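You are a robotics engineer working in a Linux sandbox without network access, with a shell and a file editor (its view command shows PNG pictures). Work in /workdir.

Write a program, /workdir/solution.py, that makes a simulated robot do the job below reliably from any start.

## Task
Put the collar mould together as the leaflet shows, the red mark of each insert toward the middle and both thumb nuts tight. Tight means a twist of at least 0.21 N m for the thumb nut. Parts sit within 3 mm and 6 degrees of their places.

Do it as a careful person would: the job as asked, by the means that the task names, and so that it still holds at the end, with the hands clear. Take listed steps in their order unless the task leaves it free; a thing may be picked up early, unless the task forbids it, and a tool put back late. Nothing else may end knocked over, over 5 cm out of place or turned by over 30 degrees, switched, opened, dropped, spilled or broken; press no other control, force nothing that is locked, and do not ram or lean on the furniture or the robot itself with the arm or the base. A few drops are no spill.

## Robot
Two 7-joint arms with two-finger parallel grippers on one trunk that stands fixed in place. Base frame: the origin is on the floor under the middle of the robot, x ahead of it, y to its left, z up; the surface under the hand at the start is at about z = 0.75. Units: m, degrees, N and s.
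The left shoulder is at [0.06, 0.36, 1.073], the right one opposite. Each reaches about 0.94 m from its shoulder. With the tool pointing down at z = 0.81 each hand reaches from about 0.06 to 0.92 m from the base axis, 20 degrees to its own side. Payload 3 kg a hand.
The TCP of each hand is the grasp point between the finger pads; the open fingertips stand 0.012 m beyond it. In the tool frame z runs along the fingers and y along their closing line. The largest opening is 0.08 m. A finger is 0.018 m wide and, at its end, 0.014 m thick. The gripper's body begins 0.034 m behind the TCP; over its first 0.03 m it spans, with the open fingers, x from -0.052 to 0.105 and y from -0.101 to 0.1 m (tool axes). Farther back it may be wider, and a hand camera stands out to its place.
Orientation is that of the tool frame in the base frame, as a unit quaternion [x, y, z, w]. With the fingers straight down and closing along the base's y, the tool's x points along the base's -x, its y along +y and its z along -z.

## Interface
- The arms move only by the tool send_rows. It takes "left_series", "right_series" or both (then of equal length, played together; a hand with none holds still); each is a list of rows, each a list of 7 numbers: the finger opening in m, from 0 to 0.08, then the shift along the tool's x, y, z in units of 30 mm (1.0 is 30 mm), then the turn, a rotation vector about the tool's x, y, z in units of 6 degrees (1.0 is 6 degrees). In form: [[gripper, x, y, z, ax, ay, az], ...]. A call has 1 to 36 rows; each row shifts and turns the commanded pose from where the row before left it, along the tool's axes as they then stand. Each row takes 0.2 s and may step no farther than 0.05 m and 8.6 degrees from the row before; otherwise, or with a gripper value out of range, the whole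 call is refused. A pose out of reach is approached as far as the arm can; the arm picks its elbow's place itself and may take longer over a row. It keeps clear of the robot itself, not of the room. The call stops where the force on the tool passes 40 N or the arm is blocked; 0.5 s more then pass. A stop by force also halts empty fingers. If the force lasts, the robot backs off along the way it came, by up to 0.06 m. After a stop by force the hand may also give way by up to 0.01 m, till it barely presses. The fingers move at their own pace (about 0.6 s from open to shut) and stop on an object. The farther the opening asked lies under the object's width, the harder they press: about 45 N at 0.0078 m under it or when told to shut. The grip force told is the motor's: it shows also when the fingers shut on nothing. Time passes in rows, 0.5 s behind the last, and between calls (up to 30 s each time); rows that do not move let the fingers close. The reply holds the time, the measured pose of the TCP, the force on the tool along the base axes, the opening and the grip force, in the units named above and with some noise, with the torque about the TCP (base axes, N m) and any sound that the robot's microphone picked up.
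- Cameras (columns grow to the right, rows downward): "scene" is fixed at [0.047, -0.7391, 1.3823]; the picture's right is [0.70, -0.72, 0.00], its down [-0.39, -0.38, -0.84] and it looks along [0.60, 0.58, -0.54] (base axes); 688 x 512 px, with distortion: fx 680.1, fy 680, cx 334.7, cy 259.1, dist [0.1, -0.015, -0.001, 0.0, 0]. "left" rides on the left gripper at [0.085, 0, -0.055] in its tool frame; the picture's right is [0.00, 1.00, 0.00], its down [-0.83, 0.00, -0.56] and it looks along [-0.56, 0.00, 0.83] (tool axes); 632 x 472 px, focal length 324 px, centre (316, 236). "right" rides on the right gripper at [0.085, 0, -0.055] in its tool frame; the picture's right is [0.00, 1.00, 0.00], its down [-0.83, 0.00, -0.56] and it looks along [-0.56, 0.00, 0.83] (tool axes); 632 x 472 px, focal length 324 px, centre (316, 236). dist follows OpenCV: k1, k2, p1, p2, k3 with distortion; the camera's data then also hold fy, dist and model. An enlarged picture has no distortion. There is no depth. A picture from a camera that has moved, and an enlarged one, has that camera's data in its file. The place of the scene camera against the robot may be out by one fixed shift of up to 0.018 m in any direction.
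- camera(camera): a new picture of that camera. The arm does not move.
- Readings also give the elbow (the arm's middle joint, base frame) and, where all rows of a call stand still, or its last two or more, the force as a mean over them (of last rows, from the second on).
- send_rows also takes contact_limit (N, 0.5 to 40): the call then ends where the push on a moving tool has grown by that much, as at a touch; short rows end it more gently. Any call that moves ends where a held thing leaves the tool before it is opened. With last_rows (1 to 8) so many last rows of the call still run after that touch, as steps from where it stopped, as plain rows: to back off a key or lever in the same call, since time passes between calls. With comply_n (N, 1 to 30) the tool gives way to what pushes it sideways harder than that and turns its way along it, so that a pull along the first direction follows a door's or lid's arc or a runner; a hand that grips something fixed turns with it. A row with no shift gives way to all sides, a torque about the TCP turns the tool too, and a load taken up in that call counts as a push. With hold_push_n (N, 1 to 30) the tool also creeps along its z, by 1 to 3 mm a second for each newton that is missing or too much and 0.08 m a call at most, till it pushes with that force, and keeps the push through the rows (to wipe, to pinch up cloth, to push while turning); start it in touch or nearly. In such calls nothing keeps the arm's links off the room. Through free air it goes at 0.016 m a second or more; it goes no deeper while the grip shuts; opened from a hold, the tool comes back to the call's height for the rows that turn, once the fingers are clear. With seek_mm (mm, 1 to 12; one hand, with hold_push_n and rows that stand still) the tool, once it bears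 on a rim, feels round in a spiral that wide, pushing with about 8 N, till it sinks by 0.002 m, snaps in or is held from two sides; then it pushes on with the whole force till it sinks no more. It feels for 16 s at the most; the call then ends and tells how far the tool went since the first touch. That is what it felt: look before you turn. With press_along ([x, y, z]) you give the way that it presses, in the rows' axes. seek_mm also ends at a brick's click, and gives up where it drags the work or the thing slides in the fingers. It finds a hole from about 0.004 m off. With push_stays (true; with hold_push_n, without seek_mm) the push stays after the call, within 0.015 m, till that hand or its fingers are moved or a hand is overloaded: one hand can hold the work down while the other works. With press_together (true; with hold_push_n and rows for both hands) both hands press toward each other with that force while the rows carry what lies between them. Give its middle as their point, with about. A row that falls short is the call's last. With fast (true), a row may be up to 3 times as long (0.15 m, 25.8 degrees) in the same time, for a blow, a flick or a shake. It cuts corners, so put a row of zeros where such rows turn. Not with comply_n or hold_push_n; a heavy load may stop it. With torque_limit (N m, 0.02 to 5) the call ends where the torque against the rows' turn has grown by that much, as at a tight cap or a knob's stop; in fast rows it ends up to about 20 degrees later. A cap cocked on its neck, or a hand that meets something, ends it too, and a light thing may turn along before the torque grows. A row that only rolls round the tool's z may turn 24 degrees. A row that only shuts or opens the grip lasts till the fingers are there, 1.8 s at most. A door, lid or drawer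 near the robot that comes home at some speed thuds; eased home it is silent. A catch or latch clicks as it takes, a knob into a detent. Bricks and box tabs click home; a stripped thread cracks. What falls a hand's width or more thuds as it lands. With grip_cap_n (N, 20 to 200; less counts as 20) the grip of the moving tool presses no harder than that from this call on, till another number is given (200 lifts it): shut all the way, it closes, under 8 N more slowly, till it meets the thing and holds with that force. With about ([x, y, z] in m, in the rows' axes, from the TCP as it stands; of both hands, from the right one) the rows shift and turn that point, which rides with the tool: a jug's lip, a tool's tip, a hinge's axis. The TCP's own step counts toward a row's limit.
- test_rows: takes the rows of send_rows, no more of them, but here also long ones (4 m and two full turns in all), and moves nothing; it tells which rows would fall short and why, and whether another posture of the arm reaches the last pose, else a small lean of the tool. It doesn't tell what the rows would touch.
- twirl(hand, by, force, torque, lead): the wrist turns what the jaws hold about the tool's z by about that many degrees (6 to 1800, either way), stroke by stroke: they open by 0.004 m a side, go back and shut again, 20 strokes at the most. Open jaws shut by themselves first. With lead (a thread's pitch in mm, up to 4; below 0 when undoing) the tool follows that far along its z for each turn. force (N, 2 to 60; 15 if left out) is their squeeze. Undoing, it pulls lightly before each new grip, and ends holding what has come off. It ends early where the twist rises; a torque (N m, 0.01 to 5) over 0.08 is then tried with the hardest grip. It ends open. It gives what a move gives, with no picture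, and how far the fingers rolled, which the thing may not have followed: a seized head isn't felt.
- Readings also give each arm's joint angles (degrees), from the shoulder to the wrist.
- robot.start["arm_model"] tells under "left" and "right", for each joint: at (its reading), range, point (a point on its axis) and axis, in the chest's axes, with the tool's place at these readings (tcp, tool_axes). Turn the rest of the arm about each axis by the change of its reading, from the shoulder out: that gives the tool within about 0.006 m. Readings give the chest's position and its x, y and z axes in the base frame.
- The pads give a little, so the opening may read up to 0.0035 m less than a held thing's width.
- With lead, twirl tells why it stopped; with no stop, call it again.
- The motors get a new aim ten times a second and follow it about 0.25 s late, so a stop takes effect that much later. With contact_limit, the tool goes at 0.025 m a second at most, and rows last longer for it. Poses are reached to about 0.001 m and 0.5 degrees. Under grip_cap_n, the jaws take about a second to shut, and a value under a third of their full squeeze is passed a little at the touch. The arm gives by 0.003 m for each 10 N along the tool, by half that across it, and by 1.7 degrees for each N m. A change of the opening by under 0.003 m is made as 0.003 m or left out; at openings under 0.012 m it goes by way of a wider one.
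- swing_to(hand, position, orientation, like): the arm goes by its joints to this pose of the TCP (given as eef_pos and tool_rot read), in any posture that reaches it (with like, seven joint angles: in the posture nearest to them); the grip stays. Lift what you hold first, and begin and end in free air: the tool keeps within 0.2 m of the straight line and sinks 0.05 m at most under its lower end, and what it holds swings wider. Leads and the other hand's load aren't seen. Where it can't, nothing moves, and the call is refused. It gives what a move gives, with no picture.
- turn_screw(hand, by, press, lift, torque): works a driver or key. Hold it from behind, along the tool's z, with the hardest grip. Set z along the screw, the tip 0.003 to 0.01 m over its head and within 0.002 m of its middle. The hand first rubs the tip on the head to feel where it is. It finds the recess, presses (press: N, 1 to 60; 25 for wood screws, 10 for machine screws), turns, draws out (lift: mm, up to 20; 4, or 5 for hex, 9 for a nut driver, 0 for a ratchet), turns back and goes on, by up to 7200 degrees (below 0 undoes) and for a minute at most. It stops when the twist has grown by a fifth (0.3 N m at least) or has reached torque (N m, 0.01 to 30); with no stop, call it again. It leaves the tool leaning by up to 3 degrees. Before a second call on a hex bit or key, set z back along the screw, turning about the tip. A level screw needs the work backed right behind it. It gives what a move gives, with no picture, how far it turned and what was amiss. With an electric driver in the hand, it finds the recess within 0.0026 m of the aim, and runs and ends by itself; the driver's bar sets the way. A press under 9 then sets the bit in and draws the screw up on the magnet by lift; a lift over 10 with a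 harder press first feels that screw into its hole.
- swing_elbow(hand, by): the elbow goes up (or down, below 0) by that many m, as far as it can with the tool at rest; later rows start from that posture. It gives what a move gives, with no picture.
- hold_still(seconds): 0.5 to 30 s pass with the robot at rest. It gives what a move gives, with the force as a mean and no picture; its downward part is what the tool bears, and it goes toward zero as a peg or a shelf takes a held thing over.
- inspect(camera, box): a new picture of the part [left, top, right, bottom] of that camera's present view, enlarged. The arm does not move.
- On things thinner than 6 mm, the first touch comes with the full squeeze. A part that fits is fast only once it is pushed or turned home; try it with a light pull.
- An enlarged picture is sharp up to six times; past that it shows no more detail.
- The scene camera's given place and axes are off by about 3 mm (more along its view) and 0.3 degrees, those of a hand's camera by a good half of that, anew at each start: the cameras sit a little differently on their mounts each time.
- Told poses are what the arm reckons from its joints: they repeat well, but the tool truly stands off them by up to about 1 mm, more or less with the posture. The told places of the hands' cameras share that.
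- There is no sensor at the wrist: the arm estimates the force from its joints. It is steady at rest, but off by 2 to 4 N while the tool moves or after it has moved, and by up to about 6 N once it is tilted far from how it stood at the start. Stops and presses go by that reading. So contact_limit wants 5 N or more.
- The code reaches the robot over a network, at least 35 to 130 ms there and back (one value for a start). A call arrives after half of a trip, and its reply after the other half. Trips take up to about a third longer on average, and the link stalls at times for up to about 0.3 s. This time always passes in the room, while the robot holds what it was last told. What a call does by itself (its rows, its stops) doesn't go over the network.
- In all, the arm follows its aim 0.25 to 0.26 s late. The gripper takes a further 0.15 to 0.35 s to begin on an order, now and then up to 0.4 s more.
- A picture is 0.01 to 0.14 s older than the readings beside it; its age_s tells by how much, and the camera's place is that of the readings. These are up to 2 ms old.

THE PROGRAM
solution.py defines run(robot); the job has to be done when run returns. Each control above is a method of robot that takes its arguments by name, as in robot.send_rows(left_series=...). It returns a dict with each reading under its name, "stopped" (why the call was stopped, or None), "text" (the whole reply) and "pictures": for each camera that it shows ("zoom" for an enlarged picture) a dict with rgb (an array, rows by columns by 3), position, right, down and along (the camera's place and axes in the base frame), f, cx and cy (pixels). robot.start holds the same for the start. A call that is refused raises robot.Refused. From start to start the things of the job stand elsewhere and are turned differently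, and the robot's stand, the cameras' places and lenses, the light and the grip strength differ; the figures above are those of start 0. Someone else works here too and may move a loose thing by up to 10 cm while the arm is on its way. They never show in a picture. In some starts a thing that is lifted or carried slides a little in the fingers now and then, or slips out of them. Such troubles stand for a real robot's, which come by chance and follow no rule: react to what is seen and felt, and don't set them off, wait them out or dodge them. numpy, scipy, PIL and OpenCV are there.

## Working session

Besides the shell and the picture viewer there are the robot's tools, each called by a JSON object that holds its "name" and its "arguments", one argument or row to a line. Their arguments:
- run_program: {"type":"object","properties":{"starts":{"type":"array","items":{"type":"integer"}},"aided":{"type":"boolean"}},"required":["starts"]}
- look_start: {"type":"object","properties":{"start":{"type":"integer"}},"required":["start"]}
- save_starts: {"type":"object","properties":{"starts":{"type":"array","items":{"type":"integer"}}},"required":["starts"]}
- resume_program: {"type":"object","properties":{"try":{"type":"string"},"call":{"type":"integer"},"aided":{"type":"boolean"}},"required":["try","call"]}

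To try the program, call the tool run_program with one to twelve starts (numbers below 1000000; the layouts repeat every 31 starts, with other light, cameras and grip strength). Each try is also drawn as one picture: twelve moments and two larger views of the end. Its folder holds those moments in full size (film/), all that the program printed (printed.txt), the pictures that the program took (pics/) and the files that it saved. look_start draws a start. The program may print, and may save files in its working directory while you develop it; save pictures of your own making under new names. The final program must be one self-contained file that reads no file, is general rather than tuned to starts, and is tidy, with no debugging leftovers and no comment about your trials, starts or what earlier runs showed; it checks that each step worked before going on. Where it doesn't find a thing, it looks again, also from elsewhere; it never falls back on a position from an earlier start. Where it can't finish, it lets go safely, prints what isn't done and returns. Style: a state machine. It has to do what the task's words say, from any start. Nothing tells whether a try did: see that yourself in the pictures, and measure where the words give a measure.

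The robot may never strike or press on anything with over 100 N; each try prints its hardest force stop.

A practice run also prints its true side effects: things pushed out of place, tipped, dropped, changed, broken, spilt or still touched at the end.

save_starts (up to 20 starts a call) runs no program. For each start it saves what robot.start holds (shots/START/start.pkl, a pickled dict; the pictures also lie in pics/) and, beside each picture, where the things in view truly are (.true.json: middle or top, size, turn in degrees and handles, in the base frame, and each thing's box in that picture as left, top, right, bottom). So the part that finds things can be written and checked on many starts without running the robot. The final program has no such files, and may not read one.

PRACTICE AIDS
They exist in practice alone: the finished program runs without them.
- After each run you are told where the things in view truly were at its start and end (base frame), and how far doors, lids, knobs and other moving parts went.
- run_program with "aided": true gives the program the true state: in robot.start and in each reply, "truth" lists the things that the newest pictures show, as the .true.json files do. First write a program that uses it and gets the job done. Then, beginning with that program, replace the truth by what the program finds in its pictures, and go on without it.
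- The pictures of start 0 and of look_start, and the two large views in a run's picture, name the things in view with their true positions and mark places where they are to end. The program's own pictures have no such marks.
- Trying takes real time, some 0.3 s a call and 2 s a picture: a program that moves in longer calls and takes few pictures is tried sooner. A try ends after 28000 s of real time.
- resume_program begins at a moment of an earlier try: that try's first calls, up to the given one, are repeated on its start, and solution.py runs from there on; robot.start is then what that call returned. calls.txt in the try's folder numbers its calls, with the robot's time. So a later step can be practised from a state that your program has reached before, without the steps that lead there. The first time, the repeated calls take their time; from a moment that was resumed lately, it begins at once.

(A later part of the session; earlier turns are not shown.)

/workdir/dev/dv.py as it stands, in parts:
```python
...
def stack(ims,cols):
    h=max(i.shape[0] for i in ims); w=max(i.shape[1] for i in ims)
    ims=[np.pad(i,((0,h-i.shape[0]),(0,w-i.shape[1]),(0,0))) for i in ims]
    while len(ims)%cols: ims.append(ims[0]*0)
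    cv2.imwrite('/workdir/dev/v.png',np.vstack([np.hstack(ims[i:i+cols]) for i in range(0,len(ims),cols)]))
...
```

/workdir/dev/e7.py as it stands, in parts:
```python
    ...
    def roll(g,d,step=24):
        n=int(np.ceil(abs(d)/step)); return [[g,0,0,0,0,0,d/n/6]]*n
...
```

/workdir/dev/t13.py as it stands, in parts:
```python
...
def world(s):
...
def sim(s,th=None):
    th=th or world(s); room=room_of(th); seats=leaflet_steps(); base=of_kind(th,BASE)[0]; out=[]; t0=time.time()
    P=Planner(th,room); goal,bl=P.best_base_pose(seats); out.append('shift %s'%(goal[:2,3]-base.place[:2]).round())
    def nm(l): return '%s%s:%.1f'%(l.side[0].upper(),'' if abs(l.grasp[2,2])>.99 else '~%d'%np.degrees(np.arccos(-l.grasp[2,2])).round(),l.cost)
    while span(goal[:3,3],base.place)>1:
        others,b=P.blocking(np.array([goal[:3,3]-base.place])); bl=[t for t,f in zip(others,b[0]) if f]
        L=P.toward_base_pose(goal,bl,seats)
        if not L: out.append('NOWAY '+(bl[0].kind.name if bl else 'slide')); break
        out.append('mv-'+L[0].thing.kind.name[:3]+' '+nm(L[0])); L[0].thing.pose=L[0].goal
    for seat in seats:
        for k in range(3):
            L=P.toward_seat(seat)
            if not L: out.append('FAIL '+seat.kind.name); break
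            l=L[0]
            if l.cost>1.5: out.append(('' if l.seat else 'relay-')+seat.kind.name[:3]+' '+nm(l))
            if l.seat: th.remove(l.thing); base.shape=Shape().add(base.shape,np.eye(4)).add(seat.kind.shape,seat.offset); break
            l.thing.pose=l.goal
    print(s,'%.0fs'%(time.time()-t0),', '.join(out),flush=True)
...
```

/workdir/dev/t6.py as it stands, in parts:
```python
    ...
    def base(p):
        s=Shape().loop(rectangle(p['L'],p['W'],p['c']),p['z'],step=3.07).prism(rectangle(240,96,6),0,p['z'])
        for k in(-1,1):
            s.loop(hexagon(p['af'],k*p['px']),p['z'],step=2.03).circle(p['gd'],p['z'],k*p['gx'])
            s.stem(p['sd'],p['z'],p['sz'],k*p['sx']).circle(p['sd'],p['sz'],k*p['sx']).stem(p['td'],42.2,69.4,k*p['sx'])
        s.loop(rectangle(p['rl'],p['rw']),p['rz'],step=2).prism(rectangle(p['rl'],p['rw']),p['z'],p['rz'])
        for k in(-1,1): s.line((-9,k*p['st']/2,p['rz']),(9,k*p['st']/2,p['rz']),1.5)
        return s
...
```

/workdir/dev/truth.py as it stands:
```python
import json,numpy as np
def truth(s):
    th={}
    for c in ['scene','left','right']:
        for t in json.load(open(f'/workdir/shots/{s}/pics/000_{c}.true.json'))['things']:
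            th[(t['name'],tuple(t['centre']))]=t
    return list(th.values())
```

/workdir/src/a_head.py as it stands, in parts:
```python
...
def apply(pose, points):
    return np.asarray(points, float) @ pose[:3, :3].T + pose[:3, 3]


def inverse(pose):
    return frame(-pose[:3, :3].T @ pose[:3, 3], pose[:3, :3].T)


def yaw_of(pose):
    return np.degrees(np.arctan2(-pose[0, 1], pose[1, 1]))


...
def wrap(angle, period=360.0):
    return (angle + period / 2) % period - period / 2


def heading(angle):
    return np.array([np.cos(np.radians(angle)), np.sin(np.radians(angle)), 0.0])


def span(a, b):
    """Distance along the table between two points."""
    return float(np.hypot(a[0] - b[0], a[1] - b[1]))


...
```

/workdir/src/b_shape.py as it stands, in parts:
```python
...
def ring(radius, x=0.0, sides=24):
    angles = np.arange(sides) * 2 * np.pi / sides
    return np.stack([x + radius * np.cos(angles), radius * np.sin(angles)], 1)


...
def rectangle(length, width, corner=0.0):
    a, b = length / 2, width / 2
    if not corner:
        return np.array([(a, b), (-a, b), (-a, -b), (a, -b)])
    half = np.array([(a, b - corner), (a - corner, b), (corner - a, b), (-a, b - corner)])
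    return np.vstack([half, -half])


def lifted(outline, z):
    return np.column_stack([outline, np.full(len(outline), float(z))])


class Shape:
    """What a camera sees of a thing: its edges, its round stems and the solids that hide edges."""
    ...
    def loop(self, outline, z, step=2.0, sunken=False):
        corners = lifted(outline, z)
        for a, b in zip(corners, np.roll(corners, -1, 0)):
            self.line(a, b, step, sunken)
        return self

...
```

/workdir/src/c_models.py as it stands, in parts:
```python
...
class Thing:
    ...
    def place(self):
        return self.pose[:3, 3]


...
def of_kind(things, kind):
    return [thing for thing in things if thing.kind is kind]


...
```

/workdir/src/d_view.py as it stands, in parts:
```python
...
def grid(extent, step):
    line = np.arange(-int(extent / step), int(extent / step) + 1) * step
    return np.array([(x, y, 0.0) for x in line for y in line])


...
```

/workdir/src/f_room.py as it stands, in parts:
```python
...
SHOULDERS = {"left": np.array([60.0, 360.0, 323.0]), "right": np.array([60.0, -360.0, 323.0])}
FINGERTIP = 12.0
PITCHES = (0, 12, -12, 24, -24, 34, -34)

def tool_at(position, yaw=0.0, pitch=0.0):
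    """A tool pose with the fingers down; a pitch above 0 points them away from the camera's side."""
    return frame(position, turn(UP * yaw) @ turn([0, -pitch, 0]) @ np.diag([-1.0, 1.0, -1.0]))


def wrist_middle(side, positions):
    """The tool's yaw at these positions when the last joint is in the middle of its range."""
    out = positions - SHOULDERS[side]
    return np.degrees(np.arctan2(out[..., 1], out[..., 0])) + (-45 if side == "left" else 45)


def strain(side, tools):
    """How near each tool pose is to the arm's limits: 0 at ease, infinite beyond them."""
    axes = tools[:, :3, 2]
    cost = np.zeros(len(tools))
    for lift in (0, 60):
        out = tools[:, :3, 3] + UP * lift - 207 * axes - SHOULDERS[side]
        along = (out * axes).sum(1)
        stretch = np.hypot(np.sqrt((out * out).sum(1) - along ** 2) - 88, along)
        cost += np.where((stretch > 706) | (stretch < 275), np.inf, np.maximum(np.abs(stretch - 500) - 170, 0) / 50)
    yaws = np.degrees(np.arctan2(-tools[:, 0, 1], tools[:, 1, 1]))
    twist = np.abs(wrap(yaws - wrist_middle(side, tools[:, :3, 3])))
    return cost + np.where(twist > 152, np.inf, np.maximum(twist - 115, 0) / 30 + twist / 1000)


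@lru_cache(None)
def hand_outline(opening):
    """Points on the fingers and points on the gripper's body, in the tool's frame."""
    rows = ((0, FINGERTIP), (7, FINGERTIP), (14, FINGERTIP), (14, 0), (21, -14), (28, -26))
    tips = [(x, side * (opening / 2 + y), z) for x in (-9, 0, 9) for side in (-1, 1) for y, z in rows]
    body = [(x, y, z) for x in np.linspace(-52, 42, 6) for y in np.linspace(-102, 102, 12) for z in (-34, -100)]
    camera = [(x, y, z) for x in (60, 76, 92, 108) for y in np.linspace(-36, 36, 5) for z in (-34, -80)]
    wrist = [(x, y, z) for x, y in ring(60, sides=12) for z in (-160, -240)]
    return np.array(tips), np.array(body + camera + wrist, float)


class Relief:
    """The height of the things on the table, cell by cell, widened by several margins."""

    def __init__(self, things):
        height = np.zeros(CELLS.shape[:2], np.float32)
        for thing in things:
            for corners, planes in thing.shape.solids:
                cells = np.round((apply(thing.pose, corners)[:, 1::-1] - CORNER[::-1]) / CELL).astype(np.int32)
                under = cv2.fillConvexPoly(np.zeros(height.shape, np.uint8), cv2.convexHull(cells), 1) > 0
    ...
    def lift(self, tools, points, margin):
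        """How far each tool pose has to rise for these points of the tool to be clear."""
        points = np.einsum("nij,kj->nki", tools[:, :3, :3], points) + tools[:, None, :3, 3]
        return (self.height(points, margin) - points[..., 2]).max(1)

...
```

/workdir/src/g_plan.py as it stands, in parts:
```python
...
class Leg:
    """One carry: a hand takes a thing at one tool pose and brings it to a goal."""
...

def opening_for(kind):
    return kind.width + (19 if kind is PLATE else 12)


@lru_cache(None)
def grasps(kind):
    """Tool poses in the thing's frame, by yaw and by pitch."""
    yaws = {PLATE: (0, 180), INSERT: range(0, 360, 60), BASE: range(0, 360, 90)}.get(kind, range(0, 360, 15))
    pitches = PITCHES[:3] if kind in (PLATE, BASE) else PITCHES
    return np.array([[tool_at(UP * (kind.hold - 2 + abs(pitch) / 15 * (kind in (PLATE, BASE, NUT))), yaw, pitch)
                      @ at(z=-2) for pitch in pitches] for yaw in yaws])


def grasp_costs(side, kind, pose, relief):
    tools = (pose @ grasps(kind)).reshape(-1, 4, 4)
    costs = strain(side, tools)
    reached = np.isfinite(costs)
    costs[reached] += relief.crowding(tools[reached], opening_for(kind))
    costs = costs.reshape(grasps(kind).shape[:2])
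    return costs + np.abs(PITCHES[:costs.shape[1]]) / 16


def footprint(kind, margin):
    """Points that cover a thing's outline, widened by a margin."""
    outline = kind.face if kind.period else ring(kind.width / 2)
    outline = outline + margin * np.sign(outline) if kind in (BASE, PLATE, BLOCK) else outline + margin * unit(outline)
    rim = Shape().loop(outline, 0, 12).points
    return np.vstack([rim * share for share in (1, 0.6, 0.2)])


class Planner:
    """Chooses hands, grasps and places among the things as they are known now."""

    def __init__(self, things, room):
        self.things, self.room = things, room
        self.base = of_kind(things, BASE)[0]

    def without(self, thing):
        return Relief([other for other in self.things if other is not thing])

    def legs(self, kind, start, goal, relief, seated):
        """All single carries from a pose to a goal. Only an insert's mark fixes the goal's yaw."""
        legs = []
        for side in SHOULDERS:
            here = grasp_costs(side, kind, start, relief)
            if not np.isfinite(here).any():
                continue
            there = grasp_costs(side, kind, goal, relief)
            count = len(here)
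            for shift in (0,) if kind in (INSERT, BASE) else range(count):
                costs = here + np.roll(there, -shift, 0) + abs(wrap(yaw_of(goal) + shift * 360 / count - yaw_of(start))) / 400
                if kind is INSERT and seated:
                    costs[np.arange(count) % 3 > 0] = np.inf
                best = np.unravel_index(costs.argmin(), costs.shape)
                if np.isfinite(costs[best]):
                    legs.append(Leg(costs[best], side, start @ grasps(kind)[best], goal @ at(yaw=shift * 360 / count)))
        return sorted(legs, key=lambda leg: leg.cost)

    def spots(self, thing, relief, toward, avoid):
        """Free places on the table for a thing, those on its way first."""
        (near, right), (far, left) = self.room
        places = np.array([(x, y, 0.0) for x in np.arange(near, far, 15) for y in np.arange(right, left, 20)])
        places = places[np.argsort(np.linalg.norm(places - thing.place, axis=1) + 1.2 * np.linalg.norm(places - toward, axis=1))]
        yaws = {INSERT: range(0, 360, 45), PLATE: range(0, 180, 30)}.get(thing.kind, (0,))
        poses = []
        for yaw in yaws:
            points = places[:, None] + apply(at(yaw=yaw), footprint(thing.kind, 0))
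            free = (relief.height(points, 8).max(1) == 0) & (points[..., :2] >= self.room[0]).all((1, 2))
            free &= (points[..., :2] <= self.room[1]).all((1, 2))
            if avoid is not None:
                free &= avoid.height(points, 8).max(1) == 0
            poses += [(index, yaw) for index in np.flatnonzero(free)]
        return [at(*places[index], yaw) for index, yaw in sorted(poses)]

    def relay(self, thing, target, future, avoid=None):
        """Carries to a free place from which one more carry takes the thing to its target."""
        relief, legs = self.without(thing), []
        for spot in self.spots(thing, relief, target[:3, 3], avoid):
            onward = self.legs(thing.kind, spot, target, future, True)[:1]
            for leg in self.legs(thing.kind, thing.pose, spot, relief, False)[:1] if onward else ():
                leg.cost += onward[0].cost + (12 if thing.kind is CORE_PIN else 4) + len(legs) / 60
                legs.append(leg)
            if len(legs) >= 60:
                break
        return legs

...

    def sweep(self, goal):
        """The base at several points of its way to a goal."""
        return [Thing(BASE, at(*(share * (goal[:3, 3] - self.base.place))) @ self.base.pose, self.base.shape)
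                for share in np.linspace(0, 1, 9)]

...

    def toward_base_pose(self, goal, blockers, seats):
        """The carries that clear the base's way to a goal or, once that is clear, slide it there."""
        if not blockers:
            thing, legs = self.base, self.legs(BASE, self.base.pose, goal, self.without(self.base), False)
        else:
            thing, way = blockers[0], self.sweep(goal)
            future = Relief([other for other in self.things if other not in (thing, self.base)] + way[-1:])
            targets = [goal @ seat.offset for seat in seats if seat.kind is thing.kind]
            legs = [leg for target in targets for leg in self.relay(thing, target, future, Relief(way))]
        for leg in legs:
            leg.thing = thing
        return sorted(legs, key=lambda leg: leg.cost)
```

View /workdir/dev/v.png

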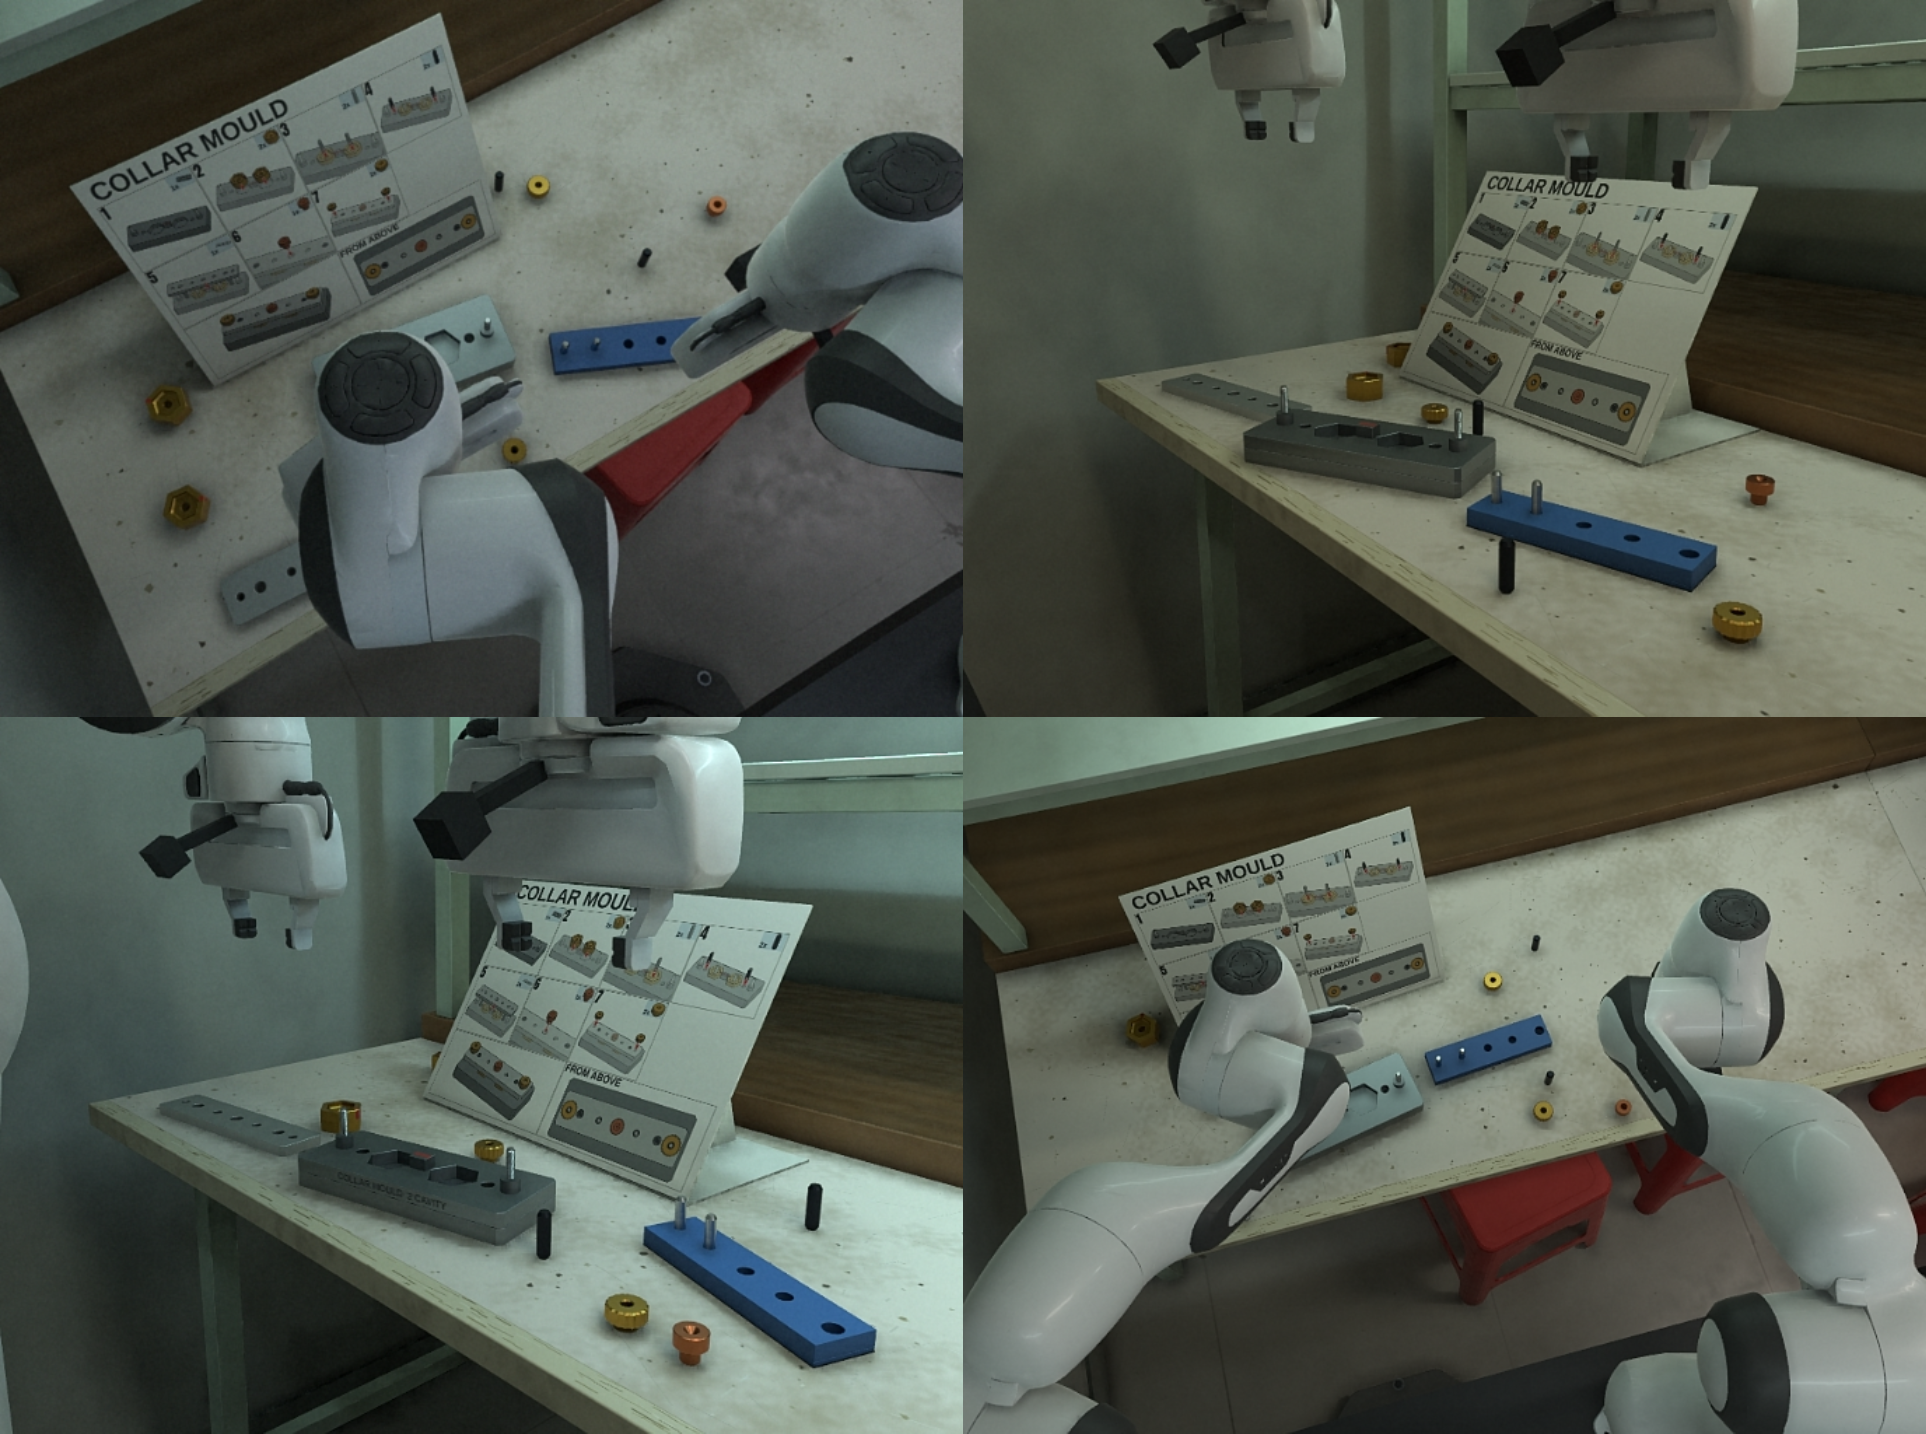

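```bash
cd /workdir; python - <<'E'
s=open('src/f_room.py').read()
old=s[s.index("    body = [(x, y, z)"):s.index("class Relief")]
new='''    body = [(x * share, y, z) for x, z in ((24, -35), (32, -70), (32, -102)) for share in (-1, 0, 1)
            for y in np.linspace(-102, 102, 13)]
    camera = [(x, y, z) for x, z in ((45, -65), (62, -50), (78, -34), (95, -38), (106, -55)) for y in (-18, 0, 18)]
    wrist = [(x, y, z) for x, y in ring(52, sides=12) for z in (-120, -180, -250)]
    return np.array(tips), np.array(body + camera + wrist, float)


'''
s=s.replace(old,new)
open('src/f_room.py','w').write(s)
E
cd dev; python t13.py
```

```text
0 1s shift [-10.   0.], mv-mou L:0.0
1 7s shift [  0. -30.], mv-mou R:0.0, relay-cav L~24:9.2, relay-cav L~34:10.8, gui R~12:2.2, relay-cov L:5.2, thu R~12:2.0
2 3s shift [0. 0.], relay-cav L~12:7.0
3 1s shift [0. 0.]
4 1s shift [0. 0.]
5 6s shift [0. 0.], relay-cav L:5.9
6 5s shift [-40. -10.], mv-mou L:0.6, relay-cav L:4.6, relay-cav R:4.9
7 1s shift [0. 0.]
8 16s shift [   0. -150.], mv-spr R:4.7, mv-thu R:4.0, mv-thu R:4.0, mv-mou R:0.4, relay-cav L~12:6.9, relay-cav L:6.0, relay-cov L:4.3, thu R~12:2.0
9 1s shift [-30.   0.], mv-mou L:0.0, cav L:2.1
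10 19s shift [-120.  -60.], mv-thu L:4.1, mv-mou L~12:1.9, FAIL cavity insert, gui R~12:2.7
11 2s shift [-80. -20.], mv-mou L~12:2.5, relay-cav L~12:6.8, gui R~12:2.3, thu R~12:2.0, thu R~12:2.2
12 1s shift [-10. -50.], mv-mou L:0.1, thu L~12:2.5
13 1s shift [-30. -40.], mv-mou L:0.1, cor R~12:1.6, gui R~12:3.2, spr R:1.9
14 1s shift [0. 0.], cav L:1.5
15 1s shift [0. 0.]
16 2s shift [-30. -30.], mv-mou L:1.3, cav L~12:1.9, relay-cav L~12:7.5, gui R~12:2.4, thu R~12:2.5, thu R~12:1.5
17 19s shift [0. 0.], relay-cav L:5.1, FAIL guide pin, thu R~24:3.4
18 1s shift [0. 0.], gui R~12:1.6
19 2s shift [  0. -50.], mv-mou R:0.1, cav L~12:3.9, cav L:2.8, thu R:2.0, thu R~12:2.3
20 1s shift [0. 0.]
21 15s shift [ -10. -100.], mv-mou L:0.1, relay-cav L:4.8, cor R~12:2.4, relay-gui R:4.1, gui R~24:3.6, thu R~24:4.0
22 13s shift [-40.  50.], mv-mou L:0.6, cav L:2.2, cor L~24:3.8, relay-cor R:13.0, relay-gui R~12:6.3, FAIL cover plate, relay-spr R:4.2, thu R~24:3.8
23 2s shift [0. 0.], relay-cav L:5.8
24 2s shift [  0. 170.], mv-cav L~12:6.7, mv-mou R:0.0, thu R~12:1.9
25 1s shift [0. 0.], gui L~12:2.4, spr R~24:3.0
26 1s shift [0. 0.]
27 1s shift [0. 0.], cav L:1.9
28 1s shift [-20. -30.], mv-mou R:0.0, thu R~12:2.5
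29 4s shift [-10. 130.], mv-cav L:4.4, mv-mou L:0.0, cor R~12:2.7, spr R~12:1.6, thu R~34:6.0
30 21s shift [0. 0.], FAIL cavity insert
```

```bash
cd /workdir/dev; cat > t14.py <<'E'
from t13 import *
for s,kind,side in ((17,GUIDE_PIN,'right'),(30,INSERT,'left'),(10,INSERT,'left')):
    th=world(s); t=max(of_kind(th,kind),key=lambda t:t.place[0]); R=Relief([o for o in th if o is not t]); print(s,t.place,yaw_of(t.pose))
    rows=[]
    for yaw in range(0,360,10):
        for p in (0,8,16,24,30,36,44,-8,-16,-24,-30,-36,-44):
            T=(tool_at(t.place+UP*(kind.hold-2),yaw,p)@at(z=-2))[None]; tips,body=hand_outline(round(opening_for(kind)))
            ax=T[0,:3,2]; out=T[0,:3,3]-207*ax-SHOULDERS[side]; al=out@ax; st=np.hypot(np.sqrt(out@out-al**2)-88,al)
            tw=wrap(yaw-wrist_middle(side,t.place)); a,b,b1=R.lift(T,tips,1)[0],R.lift(T,body,3)[0],R.lift(T,body,1)[0]
            if a<1 and b1<0 and abs(tw)<160: rows.append((st,yaw,p,round(tw),round(b),round(b1),round(wrap(yaw-yaw_of(t.pose),60))))
    for r in sorted(rows)[:8]: print('   stretch %.0f yaw %d pitch %d twist %d body %d %d off %d'%r)
E
python t14.py
```

```text
17 [ 875. -168.    0.] 101.0
   stretch 698 yaw 60 pitch 30 twist 2 body -22 -22 off 19
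   stretch 705 yaw 70 pitch 36 twist 12 body -12 -12 off 29
   stretch 706 yaw 60 pitch 24 twist 2 body -17 -33 off 19
   stretch 710 yaw 70 pitch 30 twist 12 body -22 -22 off 29
   stretch 716 yaw 70 pitch 24 twist 12 body -33 -33 off 29
   stretch 720 yaw 60 pitch 16 twist 2 body 6 -16 off 19
   stretch 721 yaw 80 pitch 36 twist 22 body -12 -12 off -21
   stretch 724 yaw 80 pitch 30 twist 22 body -22 -22 off -21
30 [863. 259.   0.] 28.0
   stretch 652 yaw 320 pitch 36 twist 12 body 9 -3 off -8
   stretch 660 yaw 320 pitch 30 twist 12 body 13 -1 off -8
   stretch 662 yaw 310 pitch 36 twist 2 body -3 -3 off -18
   stretch 668 yaw 310 pitch 30 twist 2 body -13 -13 off -18
   stretch 674 yaw 300 pitch 36 twist -8 body -3 -3 off -28
   stretch 677 yaw 310 pitch 24 twist 2 body -9 -16 off -18
   stretch 679 yaw 300 pitch 30 twist -8 body -13 -13 off -28
   stretch 686 yaw 300 pitch 24 twist -8 body -24 -24 off -28
10 [950. 416.   0.] 99.0
   stretch 714 yaw 180 pitch -44 twist -139 body -36 -36 off 21
   stretch 714 yaw 190 pitch -44 twist -129 body 13 -36 off -29
   stretch 715 yaw 170 pitch -44 twist -149 body -30 -36 off 11
   stretch 719 yaw 160 pitch -44 twist -159 body -30 -30 off 1
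   stretch 721 yaw 0 pitch 36 twist 41 body -3 -3 off 21
   stretch 721 yaw 180 pitch -36 twist -139 body -42 -42 off 21
   stretch 721 yaw 10 pitch 36 twist 51 body 6 -3 off -29
   stretch 721 yaw 190 pitch -36 twist -129 body 6 -42 off -29
```

```bash
cd /workdir; python - <<'E'
s=open('src/f_room.py').read()
s=s.replace("PITCHES = (0, 12, -12, 24, -24, 34, -34)","PITCHES = np.array([0, 10, -10, 20, -20, 29, -29, 37, -37, -44])")
old=s[s.index("def strain("):s.index("@lru_cache")]
new='''def strain(side, tools):
    """How near each tool pose is to the arm's limits: 0 at ease, infinite beyond them."""
    positions, axes = tools[..., :3, 3], tools[..., :3, 2]
    cost = 0.0
    for lift in (0, 50):
        out = positions + UP * lift - 207 * axes - SHOULDERS[side]
        along = (out * axes).sum(-1)
        stretch = np.hypot(np.sqrt((out * out).sum(-1) - along ** 2) - 88, along)
        cost += np.where((stretch > 711) | (stretch < 275), np.inf, (np.maximum(np.abs(stretch - 500) - 170, 0) / 32) ** 2)
    yaws = np.degrees(np.arctan2(-tools[..., 0, 1], tools[..., 1, 1]))
    twist = np.abs(wrap(yaws - wrist_middle(side, positions)))
    return cost + np.where(twist > 155, np.inf, np.maximum(twist - 115, 0) / 30 + twist / 1000)


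'''
s=s.replace(old,new)
open('src/f_room.py','w').write(s)

s=open('src/g_plan.py').read()
old=s[s.index("def opening_for"):s.index("def footprint")]
new='''def opening_for(kind):
    return kind.width + {PLATE: 19, INSERT: 16}.get(kind, 12)


@lru_cache(None)
def grasps(kind):
    """Tool poses in the thing's frame, by yaw and by pitch, and what each one costs."""
    yaws = np.arange(0, 360, {PLATE: 180, BASE: 90}.get(kind, 15))
    pitches = PITCHES[:5] if kind in (PLATE, BASE) else PITCHES
    tools = []
    for yaw, pitch in itertools.product(yaws, pitches):
        short = heading(yaw) * np.sign(pitch) * kind.width / 4 * (abs(pitch) > 35)
        raised = min(abs(pitch) / 8, 3) if kind in (PLATE, BASE) else 0
        tools.append(tool_at(UP * (kind.hold - 2 + raised) - short, yaw, pitch) @ at(z=-2))
    skew = np.abs(wrap(yaws, 60)) / 8 * (kind is INSERT)
    return np.reshape(tools, (len(yaws), len(pitches), 4, 4)), skew[:, None] + np.abs(pitches) / 16


def grasp_costs(side, kind, pose, relief, seated=False):
    """What it costs this hand to stand at each grasp of a thing at that pose."""
    tools, costs = grasps(kind)
    costs = costs + strain(side, pose @ tools)
    if seated and kind is INSERT:
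        costs[np.arange(len(costs)) % 12 > 0] = np.inf
    reached = np.isfinite(costs)
    costs[reached] += relief.crowding((pose @ tools)[reached], opening_for(kind))
    return costs


'''
s=s.replace(old,new)
s=s.replace("there = grasp_costs(side, kind, goal, relief)","there = grasp_costs(side, kind, goal, relief, seated)")
s=s.replace('''                if kind is INSERT and seated:
                    costs[np.arange(count) % 3 > 0] = np.inf
''','').replace("start @ grasps(kind)[best]","start @ grasps(kind)[0][best]")
s=s.replace('''            for shift in (0,) if kind in (INSERT, BASE) else range(count):
                costs = here + np.roll(there, -shift, 0) + abs(wrap(yaw_of(goal) + shift * 360 / count - yaw_of(start))) / 400
                best = np.unravel_index(costs.argmin(), costs.shape)
                if np.isfinite(costs[best]):
                    legs.append(Leg(costs[best], side, start @ grasps(kind)[0][best], goal @ at(yaw=shift * 360 / count)))
''','''            for shift in (0,) if kind in (INSERT, BASE) else range(count):
                turned = goal @ at(yaw=shift * 360 / count)
                costs = here + np.roll(there, -shift, 0) + abs(wrap(yaw_of(turned) - yaw_of(start))) / 400
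                best = np.unravel_index(costs.argmin(), costs.shape)
                if np.isfinite(costs[best]):
                    legs.append(Leg(costs[best], side, start @ grasps(kind)[0][best], turned))
''')
s=s.replace('''        relief, legs = self.without(thing), []
        for spot''','''        relief, legs = self.without(thing), []
        if not any(np.isfinite(grasp_costs(side, thing.kind, thing.pose, relief)).any() for side in SHOULDERS):
            return legs
        for spot''').replace("(12 if thing.kind is CORE_PIN else 4)","relay_cost(thing.kind)")
s=s.replace('''@lru_cache(None)
def grasps''','''def relay_cost(kind):
    return {CORE_PIN: 14, PLATE: 9, GUIDE_PIN: 5}.get(kind, 3.5)


@lru_cache(None)
def grasps''')
old=s[s.index("    def sweep("):s.index("    def toward_base_pose")]
new='''    def sweep(self, goals):
        """The poses that the base passes on its way to each of these goals."""
        shifts = goals[:, :3, 3] - self.base.place
        turns = [wrap(yaw_of(goal) - yaw_of(self.base.pose)) for goal in goals]
        return np.array([[at(*(share * shift)) @ self.base.pose @ at(yaw=share * angle)
                          for share in np.linspace(0, 1, 7)] for shift, angle in zip(shifts, turns)])

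    def blocking(self, goals):
        """The other things and, for each goal of the base, which of them are in its way."""
        others = [thing for thing in self.things if thing is not self.base]
        ways = np.linalg.inv(self.sweep(goals))
        blocked = np.zeros((len(goals), len(others)), bool)
        for column, thing in enumerate(others):
            points = apply(thing.pose, rim_of(thing.kind))
            local = ways[..., :2, :3] @ points.T + ways[..., :2, 3:]
            gaps = (np.abs(local) - [[120], [48]]).max(-2).min(-1)
            blocked[:, column] = gaps.min(1) < np.minimum(11, gaps[:, 0] - 1)
        return others, blocked

    def filling(self, kind, seats, goals):
        """What it costs to fill these seats of one kind, for each pose of the base."""
        tools, costs = (table[:, :5] for table in grasps(kind))
        alone, parts = Relief([self.base]), of_kind(self.things, kind)
        picks = np.array([[grasp_costs(side, kind, part.pose, self.without(part)) for side in SHOULDERS] for part in parts])
        table = np.zeros((len(seats), len(parts), len(goals)))
        for row, seat in enumerate(seats):
            crowding = alone.crowding((self.base.pose @ seat.offset @ tools).reshape(-1, 4, 4), opening_for(kind))
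            own = costs + crowding.reshape(costs.shape)
            if kind is INSERT:
                own[np.arange(len(own)) % 12 > 0] = np.inf
            places = np.stack([own + strain(side, goals[:, None, None] @ (seat.offset @ tools)) for side in SHOULDERS], 1)
            for column, pick in enumerate(picks):
                paired = pick[..., :5] + (places if kind is INSERT else places.min(2, keepdims=True))
                relayed = min(pick.min(), 20) + places.min((1, 2, 3)) + relay_cost(kind)
                table[row, column] = np.minimum(np.minimum(paired.min((1, 2, 3)), relayed), 60)
            if kind is NUT:
                table[row] += np.minimum(2 * places[..., 0].min((1, 2)), 60)
        orders = itertools.permutations(range(len(parts)), len(seats))
        return np.min([table[np.arange(len(seats)), list(order)].sum(0) for order in orders], 0)

    def best_base_pose(self, seats):
        """Where the base should stand so that the hands can fill these seats."""
        moves = [(shift, angle) for shift in grid(210, 15) for angle in range(-60, 61, 15)]
        goals = np.array([at(*shift) @ self.base.pose @ at(yaw=angle) for shift, angle in moves])
        costs = np.array([np.linalg.norm(shift) / 80 + abs(angle) / 20 + 2 * (shift.any() or angle != 0) + (angle != 0)
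                          for shift, angle in moves])
        corners = goals[:, :2, :3] @ lifted(BASE.face, 0).T + goals[:, :2, 3:]
        keep = ((corners >= self.room[0, :, None] - 3) & (corners <= self.room[1, :, None] + 3)).all((1, 2))
        goals, costs = goals[keep], costs[keep]
        others, blocked = self.blocking(goals)
        fees = [np.inf if thing.kind in (BLOCK, LEAFLET, PLATE, CORE_PIN) else relay_cost(thing.kind) for thing in others]
        costs += np.where(blocked, fees, 0).sum(1)
        goals, costs = goals[np.isfinite(costs)], costs[np.isfinite(costs)]
        for kind in {seat.kind for seat in seats}:
            costs += self.filling(kind, [seat for seat in seats if seat.kind is kind], goals)
        for leaflet, seat in itertools.product(of_kind(self.things, LEAFLET), seats):
            x, y, _ = apply(inverse(leaflet.pose), (goals @ seat.offset)[:, :3, 3]).T
            gap = np.hypot(np.maximum(np.abs(x) - 213, 0), np.maximum(-y, 0))
            costs += np.where(gap < 54, 30, np.maximum(70 - gap, 0) / 40)
        return goals[costs.argmin()]

'''
s=s.replace(old,new)
old=s[s.index("    def toward_base_pose"):]
new='''    def toward_base_pose(self, goal, seats):
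        """The carries that clear the base's way to a goal or, once that is clear, slide it there."""
        others, blocked = self.blocking(goal[None])
        if blocked.any():
            thing = others[blocked[0].argmax()]
            way = [Thing(BASE, pose, self.base.shape) for pose in self.sweep(goal[None])[0]]
            future = Relief([other for other in others if other is not thing] + way[-1:])
            targets = [goal @ seat.offset for seat in seats if seat.kind is thing.kind]
            legs = [leg for target in targets for leg in self.relay(thing, target, future, Relief(way))]
        else:
            thing, legs = self.base, self.legs(BASE, self.base.pose, goal, self.without(self.base), False)
        for leg in legs:
            leg.thing = thing
        return sorted(legs, key=lambda leg: leg.cost)
'''
s=s.replace(old,new)
old=s[s.index("def footprint"):s.index("class Planner")]
new='''@lru_cache(None)
def rim_of(kind):
    """Points on the outline that a thing covers on the table."""
    outline = kind.face if kind.period else ring(kind.width / 2, sides=8)
    return Shape().loop(rectangle(426, 195) + [0, 97] if kind is LEAFLET else outline, 0, 16).points


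'''
s=s.replace(old,new).replace("apply(at(yaw=yaw), footprint(thing.kind, 0))","apply(at(yaw=yaw), np.vstack([rim_of(thing.kind), rim_of(thing.kind) / 3]))")
open('src/g_plan.py','w').write(s)
s=open('dev/t13.py').read()
s=s.replace("goal,bl=P.best_base_pose(seats); out.append('shift %s'%(goal[:2,3]-base.place[:2]).round())","goal=P.best_base_pose(seats); out.append('%.0fs shift %s %d'%(time.time()-t0,(goal[:2,3]-base.place[:2]).round(),round(wrap(yaw_of(goal)-yaw_of(base.pose)))))")
s=s.replace("while span(goal[:3,3],base.place)>1:","while np.abs(goal-base.pose).max()>.01:").replace("        others,b=P.blocking(np.array([goal[:3,3]-base.place])); bl=[t for t,f in zip(others,b[0]) if f]\n","").replace("goal,bl,seats","goal,seats").replace("'NOWAY '+(bl[0].kind.name if bl else 'slide')","'NOWAY'").replace("l.cost>1.5","l.cost>2.5")
open('dev/t13.py','w').write(s)
E
cd dev; export OMP_NUM_THREADS=1 OPENBLAS_NUM_THREADS=1; python t13.py $(seq 0 15) > o1.txt 2>&1 & python t13.py $(seq 16 30) > o2.txt 2>&1; wait; cat o1.txt o2.txt
```

```text
0 1s 1s shift [0. 0.] 0
1 11s 1s shift [-30. 120.] -45, mv-mou R:0.2, relay-cav L~29:10.1, relay-cav L~37:11.8
2 6s 1s shift [0. 0.] 0, relay-cav L~10:6.7
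3 2s 1s shift [0. 0.] 0
4 1s 1s shift [0. 0.] 0
5 9s 1s shift [0. 0.] 0, relay-cav L:5.6
6 16s 1s shift [-45. -15.] 0, mv-mou L:0.4, relay-cav L:4.1, relay-cav R:8.2
7 1s 1s shift [0. 0.] 0
8 6s 1s shift [-45. -30.] 60, mv-mou R:0.4, relay-cav L:4.5
9 1s 1s shift [-30.   0.] 0, mv-mou L:0.0
10 10s 1s shift [-75. -60.] -30, mv-mou L~10:1.8, relay-cav L~37:16.6, gui R~10:2.8, gui R~20:2.7
11 3s 1s shift [-90.   0.] 0, mv-mou L~10:2.6, cav L~10:3.9
12 1s 1s shift [0. 0.] 0
13 1s 1s shift [-30. -45.] 0, mv-mou L:0.1, gui R~20:3.1
14 1s 1s shift [0. 0.] 0
15 1s 1s shift [0. 0.] 0
16 4s 1s shift [-75.  30.] -45, mv-mou L:1.1, relay-cav L~20:6.9
17 11s 1s shift [0. 0.] 0, relay-cav L:4.7, relay-gui R~37:12.1, thu R~20:3.3
18 2s 1s shift [0. 0.] 0
19 2s 1s shift [-15.   0.] 30, mv-mou R:0.1, cav L:3.9, thu R~10:2.5
20 2s 1s shift [0. 0.] 0
21 3s 1s shift [ -75. -210.] -30, mv-mou L:0.1, gui R~20:3.6
22 12s 1s shift [-45. -45.] -30, mv-mou L:0.5, cor L~20:4.2, spr R~20:2.7
23 5s 1s shift [0. 0.] 0, relay-cav L:5.3
24 9s 1s shift [ 0. 45.] -45, mv-mou R:0.2, cav L:4.9, relay-cav L~10:6.3
25 1s 1s shift [0. 0.] 0, gui L~10:2.6, spr R~20:2.6
26 2s 1s shift [0. 0.] 0
27 1s 1s shift [0. 0.] 0
28 2s 1s shift [0. 0.] 0
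29 1s 1s shift [-15. -30.] 45, mv-mou L:0.2, thu R~10:2.7
30 8s 1s shift [0. 0.] 0, relay-cav L~20:12.5
```

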